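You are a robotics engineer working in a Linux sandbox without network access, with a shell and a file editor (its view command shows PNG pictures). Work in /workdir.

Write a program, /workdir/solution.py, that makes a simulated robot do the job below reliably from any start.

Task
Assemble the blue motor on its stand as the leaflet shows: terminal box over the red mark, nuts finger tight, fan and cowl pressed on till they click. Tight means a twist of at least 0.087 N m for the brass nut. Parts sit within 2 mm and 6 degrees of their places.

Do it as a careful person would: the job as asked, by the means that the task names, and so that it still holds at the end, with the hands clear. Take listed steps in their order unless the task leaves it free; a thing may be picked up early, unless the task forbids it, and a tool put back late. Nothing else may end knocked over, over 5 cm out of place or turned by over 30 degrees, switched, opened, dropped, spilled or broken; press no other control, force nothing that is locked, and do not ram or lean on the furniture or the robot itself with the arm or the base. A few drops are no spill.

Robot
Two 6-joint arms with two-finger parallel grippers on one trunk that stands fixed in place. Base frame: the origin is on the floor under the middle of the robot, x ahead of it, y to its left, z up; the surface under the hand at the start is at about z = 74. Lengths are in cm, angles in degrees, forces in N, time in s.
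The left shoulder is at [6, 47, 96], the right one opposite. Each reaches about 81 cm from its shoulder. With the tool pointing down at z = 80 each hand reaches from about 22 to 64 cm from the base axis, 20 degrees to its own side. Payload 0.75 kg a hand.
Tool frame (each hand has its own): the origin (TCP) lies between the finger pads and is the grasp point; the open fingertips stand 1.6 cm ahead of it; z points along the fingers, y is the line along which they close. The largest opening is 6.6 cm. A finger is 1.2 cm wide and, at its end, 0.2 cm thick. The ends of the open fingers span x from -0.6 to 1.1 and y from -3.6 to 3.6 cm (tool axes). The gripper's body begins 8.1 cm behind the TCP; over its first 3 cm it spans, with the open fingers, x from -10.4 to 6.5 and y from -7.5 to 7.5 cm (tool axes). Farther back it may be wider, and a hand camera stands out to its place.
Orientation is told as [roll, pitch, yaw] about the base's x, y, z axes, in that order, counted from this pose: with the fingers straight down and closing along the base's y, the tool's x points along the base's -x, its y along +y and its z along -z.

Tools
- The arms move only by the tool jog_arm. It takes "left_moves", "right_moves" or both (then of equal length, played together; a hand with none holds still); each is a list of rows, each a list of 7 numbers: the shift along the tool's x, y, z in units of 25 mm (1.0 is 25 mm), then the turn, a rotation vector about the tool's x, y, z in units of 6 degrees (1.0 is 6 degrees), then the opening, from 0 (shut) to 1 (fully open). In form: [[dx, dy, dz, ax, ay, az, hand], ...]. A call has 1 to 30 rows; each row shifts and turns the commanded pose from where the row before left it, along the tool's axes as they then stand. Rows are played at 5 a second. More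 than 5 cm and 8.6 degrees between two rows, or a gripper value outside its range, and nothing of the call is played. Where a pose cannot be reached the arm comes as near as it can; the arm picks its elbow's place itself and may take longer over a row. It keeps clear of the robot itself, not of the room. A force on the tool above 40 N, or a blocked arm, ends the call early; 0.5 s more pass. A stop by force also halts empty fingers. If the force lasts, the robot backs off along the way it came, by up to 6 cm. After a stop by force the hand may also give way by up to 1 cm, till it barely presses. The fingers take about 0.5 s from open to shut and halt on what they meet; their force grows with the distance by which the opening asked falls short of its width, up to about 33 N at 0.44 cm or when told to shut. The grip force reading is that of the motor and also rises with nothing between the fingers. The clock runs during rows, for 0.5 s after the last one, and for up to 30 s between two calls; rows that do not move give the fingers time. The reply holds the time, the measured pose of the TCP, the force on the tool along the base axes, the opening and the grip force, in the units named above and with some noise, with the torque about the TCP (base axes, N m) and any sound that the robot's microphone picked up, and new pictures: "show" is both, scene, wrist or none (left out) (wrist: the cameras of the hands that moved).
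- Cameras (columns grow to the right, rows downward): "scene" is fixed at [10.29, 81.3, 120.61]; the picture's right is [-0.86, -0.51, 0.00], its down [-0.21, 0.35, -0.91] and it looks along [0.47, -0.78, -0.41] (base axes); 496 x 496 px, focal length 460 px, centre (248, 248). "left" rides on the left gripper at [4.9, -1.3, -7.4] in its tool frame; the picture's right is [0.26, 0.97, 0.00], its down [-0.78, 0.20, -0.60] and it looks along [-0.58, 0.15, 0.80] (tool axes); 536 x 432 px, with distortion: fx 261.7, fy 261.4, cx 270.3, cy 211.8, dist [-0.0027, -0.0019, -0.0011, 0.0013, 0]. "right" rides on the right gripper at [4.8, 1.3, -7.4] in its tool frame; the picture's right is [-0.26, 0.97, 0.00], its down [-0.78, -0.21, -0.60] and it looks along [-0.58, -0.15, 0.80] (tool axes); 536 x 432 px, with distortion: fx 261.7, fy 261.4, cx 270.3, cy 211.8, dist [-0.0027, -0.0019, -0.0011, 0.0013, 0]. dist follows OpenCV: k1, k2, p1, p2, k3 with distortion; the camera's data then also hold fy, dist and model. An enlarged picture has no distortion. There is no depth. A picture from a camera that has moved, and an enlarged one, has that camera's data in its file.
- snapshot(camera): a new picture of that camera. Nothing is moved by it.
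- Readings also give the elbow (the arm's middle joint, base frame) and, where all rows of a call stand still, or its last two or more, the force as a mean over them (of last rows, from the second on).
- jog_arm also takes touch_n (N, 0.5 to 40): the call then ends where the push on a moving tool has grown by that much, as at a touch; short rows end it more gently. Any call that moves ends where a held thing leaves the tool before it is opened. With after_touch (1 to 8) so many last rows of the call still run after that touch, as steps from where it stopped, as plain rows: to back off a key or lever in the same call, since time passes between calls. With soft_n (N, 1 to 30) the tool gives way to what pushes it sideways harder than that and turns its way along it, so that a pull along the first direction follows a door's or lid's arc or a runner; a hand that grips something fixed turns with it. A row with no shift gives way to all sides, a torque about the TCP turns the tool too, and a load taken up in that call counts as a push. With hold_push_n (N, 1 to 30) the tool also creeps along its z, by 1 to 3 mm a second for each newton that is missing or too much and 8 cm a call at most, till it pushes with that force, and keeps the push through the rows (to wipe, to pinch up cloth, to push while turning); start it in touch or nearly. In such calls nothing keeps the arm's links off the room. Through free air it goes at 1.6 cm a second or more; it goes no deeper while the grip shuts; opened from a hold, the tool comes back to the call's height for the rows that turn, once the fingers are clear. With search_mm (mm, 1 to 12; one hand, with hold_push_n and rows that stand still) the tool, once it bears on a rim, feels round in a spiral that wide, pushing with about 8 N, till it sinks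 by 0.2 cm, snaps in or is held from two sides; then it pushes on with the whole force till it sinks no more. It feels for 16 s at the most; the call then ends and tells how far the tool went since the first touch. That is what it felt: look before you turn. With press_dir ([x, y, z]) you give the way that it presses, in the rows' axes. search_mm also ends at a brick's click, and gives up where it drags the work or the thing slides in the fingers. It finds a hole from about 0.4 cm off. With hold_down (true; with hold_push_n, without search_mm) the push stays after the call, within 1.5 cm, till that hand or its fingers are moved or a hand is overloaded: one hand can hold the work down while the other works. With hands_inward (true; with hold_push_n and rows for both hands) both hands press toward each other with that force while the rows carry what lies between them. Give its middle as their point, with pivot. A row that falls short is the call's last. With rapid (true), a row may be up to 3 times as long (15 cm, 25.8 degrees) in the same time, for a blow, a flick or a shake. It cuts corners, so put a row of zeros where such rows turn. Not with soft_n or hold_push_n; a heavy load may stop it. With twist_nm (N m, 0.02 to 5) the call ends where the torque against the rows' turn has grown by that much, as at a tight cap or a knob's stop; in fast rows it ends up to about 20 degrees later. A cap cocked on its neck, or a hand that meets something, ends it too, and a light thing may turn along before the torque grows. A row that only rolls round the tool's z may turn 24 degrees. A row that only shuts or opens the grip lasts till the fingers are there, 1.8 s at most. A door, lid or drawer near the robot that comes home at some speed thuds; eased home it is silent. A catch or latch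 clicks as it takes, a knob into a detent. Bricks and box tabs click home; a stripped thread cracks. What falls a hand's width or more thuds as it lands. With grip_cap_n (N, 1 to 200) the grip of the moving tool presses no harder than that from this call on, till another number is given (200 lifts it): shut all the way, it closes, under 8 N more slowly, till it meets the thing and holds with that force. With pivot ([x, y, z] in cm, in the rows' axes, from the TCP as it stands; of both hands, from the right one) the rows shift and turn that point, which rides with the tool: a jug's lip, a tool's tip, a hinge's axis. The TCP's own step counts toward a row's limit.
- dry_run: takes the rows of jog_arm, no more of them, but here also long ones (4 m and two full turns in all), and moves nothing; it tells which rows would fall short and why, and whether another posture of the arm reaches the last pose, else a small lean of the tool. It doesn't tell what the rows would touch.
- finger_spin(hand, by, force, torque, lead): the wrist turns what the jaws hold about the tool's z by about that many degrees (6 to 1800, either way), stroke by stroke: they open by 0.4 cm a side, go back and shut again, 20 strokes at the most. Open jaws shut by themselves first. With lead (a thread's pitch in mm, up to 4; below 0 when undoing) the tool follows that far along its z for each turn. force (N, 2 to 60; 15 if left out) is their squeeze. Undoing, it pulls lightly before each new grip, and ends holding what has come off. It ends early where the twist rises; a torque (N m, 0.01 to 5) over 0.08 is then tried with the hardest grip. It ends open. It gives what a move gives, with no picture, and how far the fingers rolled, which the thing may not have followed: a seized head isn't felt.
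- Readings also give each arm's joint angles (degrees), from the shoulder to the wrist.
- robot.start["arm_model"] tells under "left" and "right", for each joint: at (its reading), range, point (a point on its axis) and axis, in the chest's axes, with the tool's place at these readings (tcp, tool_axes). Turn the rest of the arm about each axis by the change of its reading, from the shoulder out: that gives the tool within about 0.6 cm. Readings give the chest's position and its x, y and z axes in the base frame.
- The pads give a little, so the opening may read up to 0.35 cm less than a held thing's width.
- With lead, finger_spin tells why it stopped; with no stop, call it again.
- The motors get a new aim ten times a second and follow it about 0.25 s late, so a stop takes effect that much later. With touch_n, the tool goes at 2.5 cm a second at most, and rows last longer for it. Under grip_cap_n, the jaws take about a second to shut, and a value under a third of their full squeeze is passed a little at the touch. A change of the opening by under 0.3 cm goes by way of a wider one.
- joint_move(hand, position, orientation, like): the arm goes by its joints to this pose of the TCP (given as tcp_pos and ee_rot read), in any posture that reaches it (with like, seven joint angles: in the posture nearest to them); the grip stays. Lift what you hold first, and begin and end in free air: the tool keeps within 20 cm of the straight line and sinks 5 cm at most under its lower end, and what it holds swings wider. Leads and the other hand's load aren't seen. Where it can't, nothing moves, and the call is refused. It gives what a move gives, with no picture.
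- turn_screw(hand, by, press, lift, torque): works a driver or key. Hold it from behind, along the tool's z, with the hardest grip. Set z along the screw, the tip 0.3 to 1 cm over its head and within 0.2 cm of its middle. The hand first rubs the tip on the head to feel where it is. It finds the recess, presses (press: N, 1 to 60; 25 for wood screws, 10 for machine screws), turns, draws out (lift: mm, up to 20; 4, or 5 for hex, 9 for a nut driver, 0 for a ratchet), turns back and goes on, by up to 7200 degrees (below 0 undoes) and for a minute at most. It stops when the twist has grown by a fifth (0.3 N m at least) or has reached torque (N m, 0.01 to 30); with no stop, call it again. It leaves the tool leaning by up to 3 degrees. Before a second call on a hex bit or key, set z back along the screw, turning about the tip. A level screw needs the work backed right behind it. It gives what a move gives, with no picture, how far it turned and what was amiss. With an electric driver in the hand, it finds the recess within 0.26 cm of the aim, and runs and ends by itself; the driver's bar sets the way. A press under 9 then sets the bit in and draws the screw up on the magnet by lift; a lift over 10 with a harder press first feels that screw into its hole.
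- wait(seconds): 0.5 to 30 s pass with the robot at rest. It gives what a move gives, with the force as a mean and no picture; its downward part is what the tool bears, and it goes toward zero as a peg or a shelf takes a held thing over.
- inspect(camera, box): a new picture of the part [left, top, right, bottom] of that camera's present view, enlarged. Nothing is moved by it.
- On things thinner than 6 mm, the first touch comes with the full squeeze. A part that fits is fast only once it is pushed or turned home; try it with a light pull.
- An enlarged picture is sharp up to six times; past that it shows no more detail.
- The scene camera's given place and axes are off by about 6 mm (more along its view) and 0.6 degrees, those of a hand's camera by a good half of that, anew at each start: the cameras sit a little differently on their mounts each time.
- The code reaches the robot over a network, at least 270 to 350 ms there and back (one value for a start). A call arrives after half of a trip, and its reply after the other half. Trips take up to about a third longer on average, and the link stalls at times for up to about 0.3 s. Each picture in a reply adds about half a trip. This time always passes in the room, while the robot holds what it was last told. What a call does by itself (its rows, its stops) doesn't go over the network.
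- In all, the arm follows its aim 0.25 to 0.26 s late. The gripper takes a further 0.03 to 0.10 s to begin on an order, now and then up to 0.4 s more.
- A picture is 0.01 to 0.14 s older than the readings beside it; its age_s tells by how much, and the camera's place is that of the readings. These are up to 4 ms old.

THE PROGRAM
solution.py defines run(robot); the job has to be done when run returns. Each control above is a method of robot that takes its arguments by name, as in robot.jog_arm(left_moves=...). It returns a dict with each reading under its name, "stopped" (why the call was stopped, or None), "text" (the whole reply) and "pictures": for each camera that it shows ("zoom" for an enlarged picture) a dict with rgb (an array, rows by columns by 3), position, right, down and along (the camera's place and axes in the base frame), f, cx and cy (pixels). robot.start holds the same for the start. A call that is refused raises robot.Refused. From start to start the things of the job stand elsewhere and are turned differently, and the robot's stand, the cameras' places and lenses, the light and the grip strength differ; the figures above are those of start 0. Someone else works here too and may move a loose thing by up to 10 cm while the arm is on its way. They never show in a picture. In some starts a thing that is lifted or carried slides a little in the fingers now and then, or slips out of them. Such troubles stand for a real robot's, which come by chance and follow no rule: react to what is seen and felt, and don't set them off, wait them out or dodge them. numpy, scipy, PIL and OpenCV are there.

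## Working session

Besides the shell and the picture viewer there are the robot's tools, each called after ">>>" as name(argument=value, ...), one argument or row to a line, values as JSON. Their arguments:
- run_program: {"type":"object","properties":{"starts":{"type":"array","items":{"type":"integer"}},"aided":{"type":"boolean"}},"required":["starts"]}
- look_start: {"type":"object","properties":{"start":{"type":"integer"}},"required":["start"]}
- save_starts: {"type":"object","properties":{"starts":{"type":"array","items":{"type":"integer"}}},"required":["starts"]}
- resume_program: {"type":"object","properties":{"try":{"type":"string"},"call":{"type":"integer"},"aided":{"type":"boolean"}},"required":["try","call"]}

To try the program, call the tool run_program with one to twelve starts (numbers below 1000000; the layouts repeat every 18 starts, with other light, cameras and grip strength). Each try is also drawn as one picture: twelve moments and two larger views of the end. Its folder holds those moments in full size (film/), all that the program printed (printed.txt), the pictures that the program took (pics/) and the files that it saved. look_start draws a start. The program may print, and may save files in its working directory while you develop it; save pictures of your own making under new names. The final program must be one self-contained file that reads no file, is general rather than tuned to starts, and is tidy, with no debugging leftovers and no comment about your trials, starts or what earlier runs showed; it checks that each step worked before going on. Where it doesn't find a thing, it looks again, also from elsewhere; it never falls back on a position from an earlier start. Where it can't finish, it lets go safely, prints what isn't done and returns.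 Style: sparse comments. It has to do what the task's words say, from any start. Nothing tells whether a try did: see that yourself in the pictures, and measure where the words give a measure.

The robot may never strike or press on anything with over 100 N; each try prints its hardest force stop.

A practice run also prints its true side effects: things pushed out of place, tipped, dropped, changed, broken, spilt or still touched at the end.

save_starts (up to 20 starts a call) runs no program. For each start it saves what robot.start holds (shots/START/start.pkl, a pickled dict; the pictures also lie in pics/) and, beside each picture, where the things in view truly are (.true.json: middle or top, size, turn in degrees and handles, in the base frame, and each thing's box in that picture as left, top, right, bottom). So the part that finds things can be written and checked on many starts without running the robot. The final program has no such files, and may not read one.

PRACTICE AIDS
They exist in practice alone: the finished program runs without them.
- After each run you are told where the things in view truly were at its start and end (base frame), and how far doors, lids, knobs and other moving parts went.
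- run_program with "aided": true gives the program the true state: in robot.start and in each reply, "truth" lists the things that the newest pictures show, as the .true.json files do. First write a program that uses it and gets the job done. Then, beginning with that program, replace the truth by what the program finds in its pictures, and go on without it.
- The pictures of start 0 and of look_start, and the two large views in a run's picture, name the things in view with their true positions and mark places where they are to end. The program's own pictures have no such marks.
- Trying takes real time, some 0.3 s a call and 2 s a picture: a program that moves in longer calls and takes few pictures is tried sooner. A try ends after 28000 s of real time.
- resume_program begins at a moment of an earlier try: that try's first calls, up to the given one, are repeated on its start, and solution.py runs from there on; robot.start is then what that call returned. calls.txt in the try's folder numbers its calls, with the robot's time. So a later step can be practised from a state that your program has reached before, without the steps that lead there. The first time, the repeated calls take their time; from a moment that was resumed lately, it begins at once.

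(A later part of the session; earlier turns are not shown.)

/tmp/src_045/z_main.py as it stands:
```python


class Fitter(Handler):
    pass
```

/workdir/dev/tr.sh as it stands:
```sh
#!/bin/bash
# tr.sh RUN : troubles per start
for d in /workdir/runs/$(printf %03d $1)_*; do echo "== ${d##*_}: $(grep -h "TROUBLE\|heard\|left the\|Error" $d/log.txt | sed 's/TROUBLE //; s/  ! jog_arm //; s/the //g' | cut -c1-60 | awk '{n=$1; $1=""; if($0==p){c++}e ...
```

>>> run_program(
  starts=[72,73,74,76,77,78,79,81,83,84,88,89],
)

```text
start 72: the program ran to its end; ended at 366 s after 191 calls; force stops 0; side effects: none; picture: runs/052_start72/film.png
truly, at the start (base frame, cm): rotor middle [72.8, 35.4, 76.0], turned 0.0 degrees; spacer ring middle [52.2, 39.9, 75.9], turned -94.0 degrees; ball bearing middle [51.4, 33.9, 75.4], turned -94.0 degrees; ball bearing middle [50.9, 28.0, 75.4], turned -94.0 degrees; stator middle [64.6, -4.9, 77.3], turned 96.0 degrees; end shield middle [61.3, -21.4, 75.1], turned -104.0 degrees; run capacitor middle [48.5, 17.4, 76.6], turned 70.0 degrees; tie rod washer middle [56.1, 40.8, 76.0], turned -94.0 degrees; tie rod washer middle [55.7, 36.0, 76.0], turned -94.0 degrees; tie rod washer middle [55.4, 31.2, 76.0], turned -94.0 degrees; tie rod washer middle [55.0, 26.4, 76.0], turned -94.0 degrees; cooling fan middle [74.3, 40.5, 75.0], turned -65.0 degrees; fan cowl middle [48.4, -18.2, 76.1], turned -112.0 degrees; brass nut middle [48.2, 39.7, 75.5], turned -107.0 degrees; brass nut middle [46.3, 25.4, 75.5], turned 108.0 degrees; brass nut middle [47.1, 33.3, 75.5], turned 111.0 degrees
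truly, at the end (base frame, cm): rotor middle [41.8, -2.3, 76.0], turned 31.0 degrees; ball bearing middle [51.4, 33.9, 75.4], turned -94.0 degrees; ball bearing middle [59.6, 8.0, 78.9], turned -135.0 degrees; stator middle [64.6, -4.9, 77.3], turned 96.0 degrees; end shield middle [61.3, -21.4, 75.1], turned -104.0 degrees; run capacitor middle [48.5, 17.4, 76.6], turned 70.0 degrees; tie rod washer middle [55.4, 31.2, 76.0], turned -94.0 degrees; tie rod washer middle [55.0, 26.4, 76.0], turned -94.0 degrees; cooling fan middle [74.5, 40.5, 75.0], turned -65.0 degrees; fan cowl middle [48.4, -18.2, 76.1], turned -112.0 degrees; brass nut middle [48.2, 39.7, 75.5], turned -107.0 degrees; brass nut middle [46.3, 25.4, 75.5], turned 108.0 degrees; brass nut middle [47.1, 33.3, 75.5], turned 111.0 degrees; brass nut middle [46.9, 30.0, 75.5], turned -94.0 degrees; new brush unit middle [46.5, -48.8, 75.6], turned -82.0 degrees; new brush unit middle [46.5, -53.2, 75.6], turned -90.0 degrees
Stopped: the left arm does not get there. Not done: rotor, stator, bearing, end shield, washer, washer, washer, washer, nut, nut, nut, nut, fan, cowl, capacitor

start 73: the program ran to its end; ended at 812 s after 448 calls; force stops 0; side effects: none; picture: runs/052_start73/film.png
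truly, at the start (base frame, cm): rotor middle [56.7, 37.6, 76.0], turned -174.0 degrees; spacer ring middle [32.7, 34.1, 75.9], turned -88.0 degrees; ball bearing middle [32.6, 28.1, 75.4], turned -88.0 degrees; ball bearing middle [32.8, 22.1, 75.4], turned -88.0 degrees; stator middle [56.3, -22.5, 77.3], turned -91.0 degrees; end shield middle [40.0, -12.8, 75.1], turned 5.0 degrees; run capacitor middle [32.2, 2.2, 76.6], turned 110.0 degrees; tie rod washer middle [36.5, 35.5, 76.0], turned -88.0 degrees; tie rod washer middle [36.7, 30.7, 76.0], turned -88.0 degrees; tie rod washer middle [36.9, 25.9, 76.0], turned -88.0 degrees; tie rod washer middle [37.1, 21.1, 76.0], turned -88.0 degrees; cooling fan middle [45.2, 35.8, 75.0], turned -70.0 degrees; fan cowl middle [35.9, -28.2, 76.1], turned -7.0 degrees; brass nut middle [28.5, 34.2, 75.5], turned 42.0 degrees; brass nut middle [28.7, 30.4, 75.5], turned -71.0 degrees; brass nut middle [28.9, 25.6, 75.5], turned -54.0 degrees
truly, at the end (base frame, cm): rotor middle [44.7, 3.0, 81.5], turned 148.0 degrees; ball bearing middle [44.7, 3.0, 84.9], turned -119.0 degrees; stator middle [43.8, 1.5, 81.4], turned -90.0 degrees; end shield middle [44.7, 3.0, 85.4], turned 0.0 degrees; run capacitor middle [32.2, 2.2, 76.6], turned 110.0 degrees; tie rod washer middle [48.2, -0.6, 85.9], turned 175.0 degrees; tie rod washer middle [41.0, -0.8, 85.4], turned 113.0 degrees; tie rod washer middle [48.4, 6.7, 85.4], turned -112.0 degrees; tie rod washer middle [40.9, 6.6, 85.4], turned -88.0 degrees; cooling fan middle [45.2, 35.8, 75.0], turned -70.0 degrees; fan cowl middle [35.9, -28.2, 76.1], turned -7.0 degrees; brass nut middle [28.6, 34.2, 75.5], turned 42.0 degrees; brass nut middle [28.7, 30.3, 75.5],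 turned -71.0 degrees; brass nut middle [28.9, 25.5, 75.5], turned -54.0 degrees; brass nut middle [29.1, 20.7, 75.5], turned -37.0 degrees; new brush unit middle [31.5, -53.8, 75.6], turned -82.0 degrees
Stopped: there is no room for the washer. Not done: washer, nut, nut, nut, nut, fan, cowl, capacitor

start 74: the program ran to its end; ended at 2575 s after 1365 calls; force stops 0; side effects: none; picture: runs/052_start74/film.png
truly, at the start (base frame, cm): rotor middle [61.2, 18.3, 80.7], turned 150.0 degrees; spacer ring middle [38.6, 44.7, 75.9], turned -94.0 degrees; ball bearing middle [37.9, 38.7, 75.4], turned -94.0 degrees; ball bearing middle [37.5, 32.8, 75.4], turned -94.0 degrees; stator middle [52.6, -5.6, 77.3], turned -154.0 degrees; end shield middle [34.8, 6.4, 75.1], turned 174.0 degrees; run capacitor middle [32.6, -9.1, 76.6], turned 153.0 degrees; tie rod washer middle [42.5, 45.7, 76.0], turned -94.0 degrees; tie rod washer middle [42.2, 40.9, 76.0], turned -94.0 degrees; tie rod washer middle [41.9, 36.1, 76.0], turned -94.0 degrees; tie rod washer middle [41.6, 31.3, 76.0], turned -94.0 degrees; cooling fan middle [54.5, 41.7, 75.0], turned -59.0 degrees; fan cowl middle [56.1, -22.9, 76.1], turned -41.0 degrees; brass nut middle [34.5, 46.2, 75.5], turned -94.0 degrees; brass nut middle [34.2, 41.4, 75.5], turned -77.0 degrees; brass nut middle [33.9, 36.6, 75.5], turned -60.0 degrees
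truly, at the end (base frame, cm): ball bearing middle [49.6, 13.0, 78.9], turned -120.0 degrees; stator middle [48.7, 11.6, 81.4], turned -90.0 degrees; end shield middle [49.6, 13.1, 85.4], turned 180.0 degrees; run capacitor middle [49.6, 7.3, 82.2], turned -141.0 degrees; tie rod washer middle [45.9, 9.4, 85.4], turned -123.0 degrees; tie rod washer middle [53.2, 9.4, 85.4], turned -114.0 degrees; cooling fan middle [49.6, 13.1, 87.6], turned -109.0 degrees; fan cowl middle [49.6, 13.1, 87.4], turned -45.0 degrees; brass nut middle [53.3, 9.3, 86.0], turned 113.0 degrees; brass nut middle [45.9, 16.7, 86.0], turned -127.0 degrees; brass nut middle [45.9, 9.3, 86.0], turned -65.0 degrees; brass nut middle [53.3, 16.8, 86.0], turned -47.0 degrees; new brush unit middle [36.5, -43.8, 75.6], turned -82.0 degrees; new brush unit middle [36.5, -48.2, 75.6], turned -90.0 degrees; peg board middle [38.0, 38.7, 75.2], turned -94.0 degrees; spares tray middle [36.6, -46.0, 74.4], turned -86.0 degrees
The motor is assembled.

start 76: the program ran to its end; ended at 1941 s after 980 calls; force stops 0; side effects: none; picture: runs/052_start76/film.png
truly, at the start (base frame, cm): rotor middle [45.7, 30.3, 80.7], turned -137.0 degrees; spacer ring middle [32.2, 43.7, 75.9], turned -78.0 degrees; ball bearing middle [33.0, 37.7, 75.4], turned -78.0 degrees; ball bearing middle [34.2, 31.8, 75.4], turned -78.0 degrees; stator middle [45.7, -6.6, 77.3], turned 56.0 degrees; end shield middle [28.5, 10.2, 75.1], turned -34.0 degrees; run capacitor middle [28.4, -4.9, 76.6], turned 180.0 degrees; tie rod washer middle [35.7, 45.6, 76.0], turned -78.0 degrees; tie rod washer middle [36.7, 40.9, 76.0], turned -78.0 degrees; tie rod washer middle [37.6, 36.2, 76.0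], turned -78.0 degrees; tie rod washer middle [38.6, 31.5, 76.0], turned -78.0 degrees; cooling fan middle [51.1, 41.8, 75.0], turned -102.0 degrees; fan cowl middle [54.4, -25.3, 76.1], turned -66.0 degrees; brass nut middle [27.9, 44.0, 75.5], turned -78.0 degrees; brass nut middle [28.8, 39.3, 75.5], turned -61.0 degrees; brass nut middle [29.8, 34.6, 75.5], turned -44.0 degrees
truly, at the end (base frame, cm): rotor middle [44.5, 13.0, 81.5], turned -152.0 degrees; ball bearing middle [44.6, 13.0, 78.9], turned -89.0 degrees; stator middle [43.7, 11.5, 81.4], turned -90.0 degrees; end shield middle [44.5, 13.0, 85.4], turned -1.0 degrees; run capacitor middle [44.6, 7.2, 82.2], turned -16.0 degrees; tie rod washer middle [48.3, 9.4, 85.4], turned -111.0 degrees; fan cowl middle [44.5, 13.0, 87.4], turned -20.0 degrees; brass nut middle [40.9, 16.7, 86.0], turned -134.0 degrees; brass nut middle [48.3, 16.7, 86.0], turned -52.0 degrees; brass nut middle [40.9, 9.3, 86.0], turned -8.0 degrees; new brush unit middle [31.5, -43.8, 75.6], turned -82.0 degrees; new brush unit middle [31.5, -48.2, 75.6], turned -90.0 degrees; peg board middle [33.2, 37.8, 75.2], turned -79.0 degrees; spares tray middle [31.6, -46.0, 74.4], turned -86.0 degrees; rotor block middle [53.6, 28.0, 76.6], turned -90.0 degrees; motor flange middle [44.6, 13.0, 81.8], turned -90.0 degrees
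The motor is assembled.

start 77: the program ran to its end; ended at 2058 s after 1113 calls; force stops 0; side effects: none; picture: runs/052_start77/film.png
truly, at the start (base frame, cm): rotor middle [61.3, 13.2, 80.7], turned 38.0 degrees; spacer ring middle [35.6, 32.0, 75.9], turned -79.0 degrees; ball bearing middle [36.4, 26.0, 75.4], turned -79.0 degrees; ball bearing middle [37.6, 20.1, 75.4], turned -79.0 degrees; stator middle [55.7, -8.7, 77.3], turned -154.0 degrees; end shield middle [55.4, -30.7, 75.1], turned 119.0 degrees; run capacitor middle [29.6, -7.2, 76.6], turned 4.0 degrees; tie rod washer middle [39.1, 33.9, 76.0], turned -79.0 degrees; tie rod washer middle [40.1, 29.2, 76.0], turned -79.0 degrees; tie rod washer middle [41.0, 24.5, 76.0], turned -79.0 degrees; tie rod washer middle [42.0, 19.8, 76.0], turned -79.0 degrees; cooling fan middle [54.1, 41.9, 75.0], turned -91.0 degrees; fan cowl middle [36.4, -22.3, 76.1], turned 93.0 degrees; brass nut middle [31.3, 32.3, 75.5], turned -79.0 degrees; brass nut middle [32.2, 27.6, 75.5], turned -62.0 degrees; brass nut middle [33.2, 22.9, 75.5], turned -45.0 degrees
truly, at the end (base frame, cm): ball bearing middle [49.6, 8.0, 78.9], turned -94.0 degrees; ball bearing middle [49.6, 8.0, 84.9], turned -93.0 degrees; stator middle [48.7, 6.5, 81.4], turned -91.0 degrees; end shield middle [49.6, 8.0, 85.4], turned 179.0 degrees; run capacitor middle [49.5, 2.1, 82.2], turned 3.0 degrees; tie rod washer middle [53.2, 4.2, 85.4], turned -158.0 degrees; tie rod washer middle [53.4, 11.6, 85.4], turned -91.0 degrees; tie rod washer middle [45.9, 4.4, 85.4], turned -94.0 degrees; tie rod washer middle [45.9, 11.7, 85.4], turned -109.0 degrees; fan cowl middle [49.6, 8.0, 87.4], turned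 124.0 degrees; brass nut middle [53.3, 4.3, 86.0], turned -5.0 degrees; brass nut middle [53.3, 11.7, 86.0], turned -46.0 degrees; brass nut middle [45.9, 11.7, 86.0], turned -69.0 degrees; brass nut middle [45.9, 4.3, 86.0], turned 0.0 degrees; new brush unit middle [36.5, -48.8, 75.6], turned -82.0 degrees; new brush unit middle [36.5, -53.2, 75.6], turned -90.0 degrees
The motor is assembled.

start 78: the program ran to its end; ended at 2398 s after 1221 calls; force stops 0; side effects: none; picture: runs/052_start78/film.png
truly, at the start (base frame, cm): rotor middle [52.5, 21.7, 80.7], turned 71.0 degrees; spacer ring middle [42.0, 42.7, 75.9], turned -94.0 degrees; ball bearing middle [41.2, 36.7, 75.4], turned -94.0 degrees; ball bearing middle [40.8, 30.7, 75.4], turned -94.0 degrees; stator middle [55.9, -17.2, 77.3], turned 142.0 degrees; end shield middle [36.5, -7.2, 75.1], turned 10.0 degrees; run capacitor middle [31.0, 32.5, 76.6], turned 56.0 degrees; tie rod washer middle [45.9, 43.6, 76.0], turned -94.0 degrees; tie rod washer middle [45.5, 38.8, 76.0], turned -94.0 degrees; tie rod washer middle [44.9, 29.2, 76.0], turned -94.0 degrees; cooling fan middle [54.9, 46.9, 75.0], turned -89.0 degrees; fan cowl middle [33.7, -18.5, 76.1], turned -96.0 degrees; brass nut middle [37.9, 44.2, 75.5], turned -94.0 degrees; brass nut middle [37.6, 39.4, 75.5], turned -77.0 degrees; brass nut middle [37.2, 34.6, 75.5], turned -60.0 degrees; brass nut middle [36.9, 29.8, 75.5], turned -43.0 degrees
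truly, at the end (base frame, cm): stator middle [48.8, 11.6, 81.4], turned -90.0 degrees; end shield middle [49.6, 13.1, 85.4], turned -1.0 degrees; run capacitor middle [49.6, 7.3, 82.2], turned 135.0 degrees; tie rod washer middle [45.9, 9.4, 85.4], turned -145.0 degrees; tie rod washer middle [46.0, 16.8, 85.4], turned -110.0 degrees; tie rod washer middle [53.3, 9.2, 85.4], turned -114.0 degrees; fan cowl middle [49.6, 13.1, 87.4], turned -100.0 degrees; brass nut middle [53.3, 9.3, 86.0], turned -126.0 degrees; brass nut middle [45.9, 9.3, 86.0], turned -129.0 degrees; brass nut middle [53.3, 16.7, 86.0], turned -51.0 degrees; brass nut middle [45.9, 16.7, 86.0], turned -57.0 degrees; new brush unit middle [36.5, -43.8, 75.6], turned -82.0 degrees; new brush unit middle [36.5, -48.2, 75.6], turned -90.0 degrees; spares tray middle [36.6, -46.0, 74.4], turned -86.0 degrees; peg board middle [41.3, 36.7, 75.2], turned -94.0 degrees; rotor block middle [58.6, 28.0, 76.6], turned -90.0 degrees
The motor is assembled.

start 79: the program ran to its end; ended at 2119 s after 1142 calls; force stops 0; side effects: none; picture: runs/052_start79/film.png
truly, at the start (base frame, cm): rotor middle [58.3, 12.1, 80.7], turned 136.0 degrees; spacer ring middle [37.8, 36.1, 75.9], turned -92.0 degrees; ball bearing middle [37.2, 30.2, 75.4], turned -92.0 degrees; ball bearing middle [36.9, 24.2, 75.4], turned -92.0 degrees; stator middle [48.4, -12.2, 77.3], turned -169.0 degrees; end shield middle [33.1, -8.7, 75.1], turned 6.0 degrees; run capacitor middle [31.0, 10.3, 76.6], turned 88.0 degrees; tie rod washer middle [41.7, 37.2, 76.0], turned -92.0 degrees; tie rod washer middle [41.5, 32.4, 76.0], turned -92.0 degrees; tie rod washer middle [41.3, 27.6, 76.0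], turned -92.0 degrees; tie rod washer middle [41.1, 22.8, 76.0], turned -92.0 degrees; cooling fan middle [53.4, 37.5, 75.0], turned -94.0 degrees; fan cowl middle [40.6, -28.7, 76.1], turned 179.0 degrees; brass nut middle [33.7, 37.5, 75.5], turned -92.0 degrees; brass nut middle [34.1, 34.1, 75.5], turned -62.0 degrees; brass nut middle [33.3, 27.9, 75.5], turned -58.0 degrees
truly, at the end (base frame, cm): ball bearing middle [49.7, 7.9, 78.9], turned -59.0 degrees; stator middle [48.8, 6.5, 81.4], turned -90.0 degrees; end shield middle [49.6, 8.0, 85.4], turned 0.0 degrees; run capacitor middle [49.6, 2.1, 82.2], turned 90.0 degrees; tie rod washer middle [45.9, 4.3, 85.4], turned -114.0 degrees; tie rod washer middle [53.3, 11.7, 85.4], turned -115.0 degrees; tie rod washer middle [53.3, 4.2, 85.4], turned -161.0 degrees; fan cowl middle [49.6, 8.0, 87.4], turned -135.0 degrees; brass nut middle [45.9, 11.7, 86.0], turned -136.0 degrees; brass nut middle [53.3, 11.6, 86.0], turned -56.0 degrees; brass nut middle [53.3, 4.2, 86.0], turned -128.0 degrees; brass nut middle [45.9, 4.3, 86.0], turned -8.0 degrees; new brush unit middle [36.5, -48.8, 75.6], turned -82.0 degrees; new brush unit middle [36.5, -53.2, 75.6], turned -90.0 degrees; spares tray middle [36.6, -51.0, 74.4], turned -86.0 degrees; peg board middle [37.4, 30.2, 75.2], turned -92.0 degrees
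The motor is assembled.

start 81: the program ran to its end; ended at 2089 s after 1146 calls; force stops 0; side effects: none; picture: runs/052_start81/film.png
truly, at the start (base frame, cm): rotor middle [53.3, -3.0, 80.7], turned 71.0 degrees; spacer ring middle [31.4, 33.9, 75.9], turned -85.0 degrees; ball bearing middle [31.5, 27.9, 75.4], turned -85.0 degrees; ball bearing middle [32.0, 21.9, 75.4], turned -85.0 degrees; stator middle [46.0, -21.3, 77.3], turned -143.0 degrees; end shield middle [29.2, -5.6, 75.1], turned 35.0 degrees; run capacitor middle [34.7, 4.1, 76.6], turned -177.0 degrees; tie rod washer middle [35.0, 35.4, 76.0], turned -85.0 degrees; tie rod washer middle [35.5, 30.6, 76.0], turned -85.0 degrees; tie rod washer middle [35.9, 25.9, 76.0], turned -85.0 degrees; tie rod washer middle [36.3, 21.1, 76.0], turned -85.0 degrees; cooling fan middle [44.1, 29.0, 75.0], turned -79.0 degrees; fan cowl middle [29.1, -22.0, 76.1], turned -159.0 degrees; brass nut middle [27.1, 34.7, 75.5], turned -85.0 degrees; brass nut middle [27.1, 30.7, 75.5], turned -124.0 degrees; brass nut middle [27.9, 25.2, 75.5], turned -51.0 degrees
truly, at the end (base frame, cm): rotor middle [44.6, 2.9, 81.5], turned 76.0 degrees; spacer ring middle [44.5, 2.9, 78.3], turned -143.0 degrees; ball bearing middle [44.6, 2.9, 78.9], turned -36.0 degrees; ball bearing middle [44.6, 3.0, 84.9], turned -91.0 degrees; stator middle [43.7, 1.5, 81.4], turned -90.0 degrees; end shield middle [44.6, 3.0, 85.4], turned 90.0 degrees; run capacitor middle [44.5, -2.9, 82.2], turned -117.0 degrees; tie rod washer middle [48.3, -0.7, 85.4], turned -27.0 degrees; tie rod washer middle [48.3, 6.6, 85.4], turned -118.0 degrees; tie rod washer middle [40.8, 6.6, 85.4], turned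 -118.0 degrees; tie rod washer middle [40.9, -0.7, 85.4], turned -84.0 degrees; cooling fan middle [44.6, 2.9, 87.6], turned -94.0 degrees; fan cowl middle [44.6, 3.0, 87.4], turned -118.0 degrees; brass nut middle [48.3, -0.7, 86.0], turned -8.0 degrees; brass nut middle [40.9, 6.7, 86.0], turned -130.0 degrees; brass nut middle [48.3, 6.7, 86.0], turned -75.0 degrees
The motor is assembled.

start 83: the program ran to its end; ended at 1823 s after 1005 calls; force stops 0; side effects: none; picture: runs/052_start83/film.png
truly, at the start (base frame, cm): rotor middle [52.2, 33.8, 80.7], turned -65.0 degrees; spacer ring middle [40.5, 41.8, 75.9], turned -106.0 degrees; ball bearing middle [38.4, 36.2, 75.4], turned -106.0 degrees; ball bearing middle [36.8, 30.4, 75.4], turned -106.0 degrees; stator middle [56.9, 1.2, 77.3], turned 175.0 degrees; end shield middle [36.4, 0.0, 75.1], turned -41.0 degrees; run capacitor middle [45.3, -16.6, 76.6], turned -115.0 degrees; tie rod washer middle [44.5, 41.9, 76.0], turned -106.0 degrees; tie rod washer middle [43.2, 37.3, 76.0], turned -106.0 degrees; tie rod washer middle [41.8, 32.7, 76.0], turned -106.0 degrees; tie rod washer middle [40.4, 28.1, 76.0], turned -106.0 degrees; cooling fan middle [65.3, 43.3, 75.0], turned -92.0 degrees; fan cowl middle [54.6, -16.1, 76.1], turned -11.0 degrees; brass nut middle [36.8, 44.2, 75.5], turned -106.0 degrees; brass nut middle [35.5, 39.6, 75.5], turned -89.0 degrees; brass nut middle [34.1, 35.0, 75.5], turned -72.0 degrees
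truly, at the end (base frame, cm): rotor middle [49.6, 12.9, 81.5], turned -87.0 degrees; ball bearing middle [49.6, 12.9, 78.9], turned -93.0 degrees; stator middle [48.7, 11.4, 81.4], turned -90.0 degrees; end shield middle [49.6, 12.9, 85.4], turned 0.0 degrees; run capacitor middle [45.3, -16.6, 76.6], turned -115.0 degrees; tie rod washer middle [45.9, 9.2, 85.4], turned -143.0 degrees; tie rod washer middle [53.4, 9.3, 85.4], turned -113.0 degrees; cooling fan middle [65.3, 43.3, 75.0], turned -92.0 degrees; fan cowl middle [54.6, -16.1, 76.1], turned -11.0 degrees; brass nut middle [53.3, 9.2, 86.0], turned -67.0 degrees; brass nut middle [45.9, 9.2, 86.0], turned -146.0 degrees; brass nut middle [53.3, 16.6, 86.0], turned -49.0 degrees; brass nut middle [45.9, 16.6, 86.0], turned -71.0 degrees; new brush unit middle [36.5, -43.8, 75.6], turned -82.0 degrees; new brush unit middle [36.5, -48.2, 75.6], turned -90.0 degrees; spares tray middle [36.6, -46.0, 74.4], turned -86.0 degrees
Stopped: a nut is not tight. Not done: nut, fan, cowl, capacitor

start 84: the program ran to its end; ended at 1655 s after 922 calls; force stops 0; side effects: none; picture: runs/052_start84/film.png
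truly, at the start (base frame, cm): rotor middle [58.3, 13.0, 80.7], turned 118.0 degrees; spacer ring middle [41.8, 36.5, 75.9], turned -101.0 degrees; ball bearing middle [40.3, 30.7, 75.4], turned -101.0 degrees; ball bearing middle [39.1, 22.5, 75.4], turned -15.0 degrees; stator middle [59.0, -23.9, 77.3], turned -73.0 degrees; end shield middle [42.0, -14.5, 75.1], turned 113.0 degrees; run capacitor middle [58.3, -5.7, 76.6], turned 67.0 degrees; tie rod washer middle [45.7, 37.0, 76.0], turned -101.0 degrees; tie rod washer middle [44.8, 32.3, 76.0], turned -101.0 degrees; tie rod washer middle [43.9, 27.6, 76.0], turned -101.0 degrees; tie rod washer middle [43.1, 22.9, 76.0], turned -101.0 degrees; cooling fan middle [64.8, 33.5, 75.0], turned -98.0 degrees; fan cowl middle [43.8, -30.8, 76.1], turned -51.0 degrees; brass nut middle [37.8, 38.5, 75.5], turned -101.0 degrees; brass nut middle [38.8, 27.6, 75.5], turned -83.0 degrees; brass nut middle [36.3, 30.7, 75.5], turned -120.0 degrees
truly, at the end (base frame, cm): rotor middle [49.6, 8.0, 81.5], turned 101.0 degrees; ball bearing middle [49.6, 8.0, 78.9], turned 44.0 degrees; stator middle [48.7, 6.5, 81.4], turned -90.0 degrees; end shield middle [49.6, 8.0, 85.4], turned -180.0 degrees; run capacitor middle [58.3, -5.7, 76.6], turned 67.0 degrees; tie rod washer middle [53.3, 4.3, 85.4], turned 169.0 degrees; tie rod washer middle [46.0, 4.3, 85.4], turned -112.0 degrees; tie rod washer middle [53.3, 11.7, 85.4], turned -113.0 degrees; cooling fan middle [64.8, 33.5, 75.0], turned -98.0 degrees; fan cowl middle [43.8, -30.8, 76.1], turned -51.0 degrees; brass nut middle [45.9, 11.7, 86.0], turned -133.0 degrees; brass nut middle [45.9, 4.3, 86.0], turned -67.0 degrees; brass nut middle [61.8, 8.1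, 74.6], turned 152.0 degrees; brass nut middle [53.3, 11.7, 86.0], turned 12.0 degrees; new brush unit middle [36.5, -48.8, 75.6], turned -82.0 degrees; new brush unit middle [36.5, -53.2, 75.6], turned -90.0 degrees
Stopped: the nut cannot be reached. Not done: nut, fan, cowl, capacitor

start 88: the program ran to its end; ended at 337 s after 179 calls; force stops 0; side effects: none; picture: runs/052_start88/film.png
truly, at the start (base frame, cm): rotor middle [59.6, 27.1, 81.4], turned -93.0 degrees; spacer ring middle [38.3, 35.2, 75.9], turned -69.0 degrees; ball bearing middle [40.1, 29.5, 75.4], turned -69.0 degrees; ball bearing middle [42.3, 23.9, 75.4], turned -69.0 degrees; stator middle [55.7, -12.1, 77.3], turned -168.0 degrees; end shield middle [38.7, -5.4, 75.1], turned -122.0 degrees; run capacitor middle [35.4, 10.1, 76.6], turned 170.0 degrees; tie rod washer middle [41.4, 37.7, 76.0], turned -69.0 degrees; tie rod washer middle [43.2, 33.2, 76.0], turned -69.0 degrees; tie rod washer middle [44.9, 28.7, 76.0], turned -69.0 degrees; tie rod washer middle [46.7, 24.3, 76.0], turned -69.0 degrees; cooling fan middle [57.8, 40.5, 75.0], turned -96.0 degrees; fan cowl middle [37.4, -18.7, 76.1], turned 88.0 degrees; brass nut middle [34.0, 34.8, 75.5], turned -69.0 degrees; brass nut middle [35.7, 30.3, 75.5], turned -52.0 degrees; brass nut middle [37.5, 25.8, 75.5], turned -35.0 degrees
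truly, at the end (base frame, cm): rotor middle [49.6, 8.0, 81.5], turned -122.0 degrees; ball bearing middle [40.1, 29.5, 75.4], turned -69.0 degrees; ball bearing middle [49.6, 8.0, 78.9], turned -5.0 degrees; stator middle [55.7, -12.1, 77.3], turned -168.0 degrees; end shield middle [38.7, -5.4, 75.1], turned -122.0 degrees; run capacitor middle [35.4, 10.1, 76.6], turned 170.0 degrees; tie rod washer middle [41.4, 37.7, 76.0], turned -69.0 degrees; tie rod washer middle [43.2, 33.2, 76.0], turned -69.0 degrees; tie rod washer middle [44.9, 28.7, 76.0], turned -69.0 degrees; tie rod washer middle [46.7, 24.3, 76.0], turned -69.0 degrees; cooling fan middle [57.8, 40.5, 75.0], turned -96.0 degrees; fan cowl middle [37.4, -18.7, 76.1], turned 88.0 degrees; brass nut middle [34.0, 34.8, 75.5], turned -69.0 degrees; brass nut middle [35.7, 30.3, 75.5], turned -52.0 degrees; brass nut middle [37.5, 25.8, 75.5], turned -35.0 degrees; brass nut middle [39.2, 21.4, 75.5], turned -18.0 degrees
Stopped: there is no room for the end shield. Not done: stator, bearing, end shield, washer, washer, washer, washer, nut, nut, nut, nut, fan, cowl, capacitor

start 89: the program ran to its end; ended at 1445 s after 742 calls; force stops 0; side effects: none; picture: runs/052_start89/film.png
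truly, at the start (base frame, cm): rotor middle [54.4, 22.0, 80.7], turned -133.0 degrees; spacer ring middle [42.5, 42.8, 75.9], turned -105.0 degrees; ball bearing middle [40.6, 37.1, 75.4], turned -105.0 degrees; ball bearing middle [39.0, 31.3, 75.4], turned -105.0 degrees; stator middle [55.9, -5.0, 77.3], turned -124.0 degrees; end shield middle [34.7, 9.7, 75.1], turned -24.0 degrees; run capacitor middle [28.2, 28.2, 76.6], turned 114.0 degrees; tie rod washer middle [46.5, 43.0, 76.0], turned -105.0 degrees; tie rod washer middle [45.3, 38.3, 76.0], turned -105.0 degrees; tie rod washer middle [44.0, 33.7, 76.0], turned -105.0 degrees; tie rod washer middle [42.8, 29.1, 76.0], turned -105.0 degrees; cooling fan middle [63.4, 41.8, 75.0], turned -74.0 degrees; fan cowl middle [39.8, -16.2, 76.1], turned 148.0 degrees; brass nut middle [39.2, 46.2, 75.5], turned -131.0 degrees; brass nut middle [37.4, 43.3, 75.5], turned -84.0 degrees; brass nut middle [36.3, 35.8, 75.5], turned -71.0 degrees
truly, at the end (base frame, cm): rotor middle [49.6, 13.0, 81.5], turned -147.0 degrees; ball bearing middle [49.6, 13.0, 78.9], turned -120.0 degrees; stator middle [48.7, 11.5, 81.4], turned -90.0 degrees; end shield middle [49.6, 13.0, 85.4], turned 0.0 degrees; run capacitor middle [28.2, 28.2, 76.6], turned 114.0 degrees; tie rod washer middle [53.2, 9.3, 85.4], turned -134.0 degrees; tie rod washer middle [45.8, 9.3, 85.4], turned -112.0 degrees; cooling fan middle [63.4, 41.8, 75.0], turned -74.0 degrees; fan cowl middle [39.8, -16.2, 76.1], turned 148.0 degrees; brass nut middle [45.9, 9.3, 86.0], turned 171.0 degrees; brass nut middle [53.3, 16.7, 86.0], turned -114.0 degrees; brass nut middle [36.2, 35.8, 75.5], turned -71.0 degrees; brass nut middle [45.9, 16.7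, 86.0], turned -62.0 degrees; new brush unit middle [36.5, -43.8, 75.6], turned -82.0 degrees; new brush unit middle [36.5, -48.2, 75.6], turned -90.0 degrees; spares tray middle [36.6, -46.0, 74.4], turned -86.0 degrees
Stopped: the nut is no longer where it was. Not done: nut, fan, cowl, capacitor
```

```bash
cd /workdir && dev/tr.sh 52 2>&1 | cut -c1-220 | head -120
```

```text
== start72:  | 153 left arm does not get there(x10)
== start73:  | 102 bearing is no longer where it was | 441 washer sits badly in fingers | 442 there is no room for washer(x9)
== start74:  | 863 a nut is not tight(x2) | 915 stopped in row 3 (left hand): held thing left tool; comm | 920 stopped in row 6 (left hand): held thing left tool; comm | 926 stopped in row 5 (left hand): held thing left 
== start76:  | 885 heard: snap(x2)
== start77:  | 1006 heard: snap(x2)
== start78:  | 849 heard: snap(x2) | 1032 capacitor does not go on | 1063 capacitor is not seen in fingers | 1156 capacitor does not go on | 1170 capacitor is no longer where it was
== start79:  | 361 washer sits badly in fingers | 1057 heard: snap(x2)
== start81:  | 1058 heard: snap(x2)
== start83:  | 910 a nut is not tight(x5)
== start84:  | 673 a nut is not seen on its rod | 918 nut cannot be reached(x4)
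== start88:  | 174 there is no room for end shield(x10)
== start89:  | 684 nut is no longer where it was(x10)
```

```bash
cd /workdir && wc src/*.py && cat src/z_main.py
```

```text
   222   1219   8390 src/a_geom.py
   173   1336   9442 src/b_parts.py
   147   1016   8171 src/c_vision.py
   279   1828  14141 src/d_arm.py
   208   1330  10806 src/e_world.py
    90    535   4120 src/f_move.py
   202   1320  11286 src/g_survey.py
   326   2461  19110 src/h_plan.py
   265   1567  13235 src/i_pick.py
   192   1037   9465 src/z_main.py
  2104  13649 108166 total


# ---------------------------------------------------------------- the job

STEPS = [Seat(SPACER, 0, 0.87, 0.75), Seat(BEARING, 0.4, 0.47, 0.22), Seat(ROTOR, -3.4, 4.6), Seat(STATOR, 0, 8.05, 0.8),
         Seat(BEARING, 6.37, 3.73, 0.1), Seat(SHIELD, 6.38, 2.7),
         *[Seat(WASHER, 7.18, 0.87, 0.3, rod) for rod in RODS], *[Seat(NUT, 7.38, 0.64, 0.3, rod) for rod in RODS],
         Seat(FAN, 8.42, 1.7), Seat(COWL, 7.1, 1.7), Seat(CAPACITOR, 1.5, 2.0, 0, CUP)]


class Fitter(Turner):
    """Puts the parts on in the leaflet's order and checks each."""

    def thread_washer(self, hand, seat):
        """Lowers a washer over its rod by sight; it tips in the fingers long before a touch can be felt."""
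        washer = hand.load
        for _ in range(16):
            off, tilt = self.off_seat(seat, washer), angle_between(self.pose(washer)[:3, 2], UP)
            log('   thread', off, tilt, washer.match, hand.force[2])
            if off[2] < 0.52 or tilt > 22:
                return tilt < 22 and norm(off[:2]) < 0.2
            hand.slide(np.r_[-0.7 * off[:2], -0.14 * (norm(off[:2]) < 0.065 or off[2] < 0.7 and tilt < 8)])
            self.see_load(hand, self.middle(washer), 3.7)
        return False

    def insert(self, hand, seat):
        """Gets the load onto its guides and down to where it is let go; False if it sticks on the way."""
        thing, clicks, snaps = hand.load, hand.clicks, seat.kind in (FAN, COWL)
        drop = seat.let_go(inv(thing.local))
        if seat.kind is SPACER:
            # The ring swings in the fingers when it is pushed; let go right over its pocket, it finds its way.
            off = self.off_seat(seat, thing)
            log('down', off, drop)
            return off[2] < seat.entry + 0.4 and norm(off[:2]) < 0.08
        self.let_down(hand, seat, max(drop, seat.entry - 0.3), 5, True)
        for radius in (0.15, 0.25, 0.35, 0):
            self.let_down(hand, seat, drop or -0.5, 11 if snaps else 6)
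            if snaps and hand.clicks > clicks:
                return True
            if self.off_seat(seat, thing)[2] < drop + 0.5:
                self.see_load(hand, self.middle(thing), thing.kind.span + 2)
                log('down', self.off_seat(seat, thing), drop)
                if self.off_seat(seat, thing)[2] < drop + (0.5 if snaps else 0.2):
                    return True
            if radius:
                hand.stir(radius * (1 + hand.grip.point[2] / 10))
        return False

    def put_on(self, hand, seat):
        thing = hand.load
        for _ in range(3):
            turn = self.bring(hand, seat)
            checkpoint(self, 'hover')
            if {NUT: self.start_nut, WASHER: self.thread_washer}.get(seat.kind, self.insert)(hand, seat):
                self.release(hand, 'stand', frame(seat.point + UP * seat.entry * (seat.kind is NUT), rot_z(turn)))
                return
            hand.rise(seat.entry + 2.3 - self.off_seat(seat, thing)[2])
        raise Trouble(f'the {seat.kind.name} does not go on')

    def sits(self, hand, thing):
        """Whether a part is seen in its seat and, if it is to click, has done so."""
        view = self.look(hand.name, self.middle(thing), thing.kind.span + 2)
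        # A washer may hang halfway down its rod; the nut takes it along.
        for hang in (0, 0.2, 0.35, 0.5) if thing.kind is WASHER else (0,):
            twin = Thing(thing.kind, 'stand', shifted(thing.local, UP * hang), spread(0.05, 0.03 + hang / 8, 0.7 + 6 * hang, 1))
            accept = self.fit(view, [twin] + [t for t in self.motor() if t is not thing])
            log('SITS', thing.kind.name, hang, twin.match, twin.tint, twin.seen)
            if twin.match > (0.66 if thing.kind.span < 2 else 0.42) and twin.tint > 0.4:
                accept()
                return sum(h.clicks for h in self.hands.values()) >= {FAN: 1, COWL: 2}.get(thing.kind, -9)
        keep(self, view, [twin], 'NOT SEATED')
        return False

    def press_home(self, hand, seat):
        """Presses and rubs a part that has not gone home with the fingertips."""
        top, clicks = self.seat_pose(seat, 0, seat.kind.height)[:3, 3], hand.clicks
        snaps = seat.kind in (FAN, COWL)
        hand.set_gap(max(0.85, GRIPS[seat.kind][0].width - 0.8))
        hand.home_in(END, frame(top + UP * 1.3, hand.tool()[:3, :3]) @ frame(-END), 0.12)
        for radius in (0.3, 0.45, 0):
            hand.sink(END, top - UP * 0.4 * snaps, 15 if snaps else 3.5, True)
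            if hand.clicks > clicks or carry(hand.tool(), END)[2] < top[2] + 0.1 or not radius:
                break
            hand.stir(radius)
        hand.rise(2.5)

    def check(self, thing, seat):
        """Makes sure of a part that has been put on. One that has fallen off is taken up again."""
        hand = min(self.hands.values(), key=lambda h: norm(h.tool()[:3, 3] - self.middle(thing)))
        above = hand.tool()
        for presses in range(1 if seat.kind in (ROTOR, STATOR) else 3):
            if presses:
                self.travel(hand, above)
                self.press_home(hand, seat)
            if self.sits(hand, thing):
                return
            self.face(hand, self.middle(thing), 20, 10, 30)
            if self.sits(hand, thing):
                return
        self.lose(thing)
        if self.recover(seat.kind, 4):
            raise Trouble(f'the {seat.kind.name} has fallen off')
        self.things.append(thing)
        self.doubtful.append(seat.kind.name)

    def carry_on(self, thing, seat):
        """Takes a thing one leg further on its way; returns the hand if that now holds it for its seat."""
        if thing.kind is STATOR:
            legs, in_way = self.sliding_plan(thing, seat)
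            plan, path = legs[0]
            log('legs', [(p.hand.name, P[-1][:2, 3], round(heading(P[-1][:, 0]))) for p, P in legs], [t.kind.name for t in in_way])
            if in_way:
                thing, plan = in_way[0], self.aside(in_way[0], [T for _, poses in legs for T in poses])
            elif len(legs) > 1:
                return self.drag(plan.hand, thing, plan.grip, plan.grasp, path)
        else:
            plan = self.plan(thing, seat)
        log('plan', thing.kind.name, plan.cost, plan.hand.name, angle_between(plan.grasp[:3, 2], -UP), plan.seat.point)
        self.take_up(plan.hand, thing, plan.grip, plan.grasp)
        return plan.hand if plan.seat is seat else self.set_down(plan.hand, plan.seat)

    def let_slip(self, hand, seat):
        """Accounts for a load that has left the fingers: it is on its guides, or has to be found again."""
        thing, off = hand.load, self.off_seat(seat, hand.load)
        if thing.kind is seat.kind and norm(off[:2]) < 1.5:
            return self.release(hand, 'stand', frame(seat.point, rot_z(seat.turns[0])))
        hand.load = None
        self.lose(thing)
        self.recover(thing.kind, 2)

    def holder(self, seat, keep_hold):
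        """The hand that still holds the part for a seat. Any other load is set down, or noted as lost."""
        for hand in self.hands.values():
            thing = hand.load
            if thing and hand.gap < 0.15:
                self.let_slip(hand, seat)
            elif thing:
                grasp, room = inv(thing.local), Room(self, self.seat_pose(seat)[:3, 3], thing)
                if keep_hold and thing.kind is seat.kind and self.best_turn(hand, seat, grasp, hand.gap, room)[0] < math.inf:
                    return hand
                self.set_down(hand, self.nearest_stop(hand))
        return None

    def occupant(self, seat):
        return next((t for t in self.motor() if t.kind is seat.kind and norm(t.local[:3, 3] - seat.point) < 1), None)

    def mount(self, seat, keep_hold):
        for _ in range(9):
            thing = self.occupant(seat)
            if thing:
                return self.tighten(thing, seat) if seat.kind is NUT else self.check(thing, seat)
            hand = self.holder(seat, keep_hold) or self.carry_on(self.loose(seat.kind), seat)
            if hand:
                self.put_on(hand, seat)
            checkpoint(self, 'leg')
        raise Trouble(f'the {seat.kind.name} does not get to the stand')

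    def finish(self):
        failures = 0
        while self.done < len(STEPS):
            checkpoint(self, f'step {self.done} {STEPS[self.done].kind.name}')
            try:
                self.mount(STEPS[self.done], keep_hold=failures % 2)
                self.done, failures = self.done + 1, 0
            except Trouble as trouble:
                log('TROUBLE', trouble)
                failures += trouble.gravity
                if failures > 9:
                    raise

    def leave(self):
        with suppress(Trouble):
            self.holder(STEPS[0], keep_hold=False)
        for hand in self.hands.values():
            with suppress(Trouble):
                if hand.load:
                    hand.sink(END, np.r_[hand.tool()[:2, 3], BENCH], 4)
                hand.load = None
                hand.set_gap(hand.gap + 1.5)
                self.park(hand)


def run(robot):
    fitter = Fitter(robot)
    try:
        fitter.find_stand()
        fitter.survey()
        fitter.finish()
        print(f'Not surely in place: {", ".join(fitter.doubtful)}.' if fitter.doubtful else 'The motor is assembled.')
    except Trouble as trouble:
        print(f'Stopped: {trouble}. Not done:', ', '.join(seat.kind.name for seat in STEPS[fitter.done:]))
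    fitter.leave()
```

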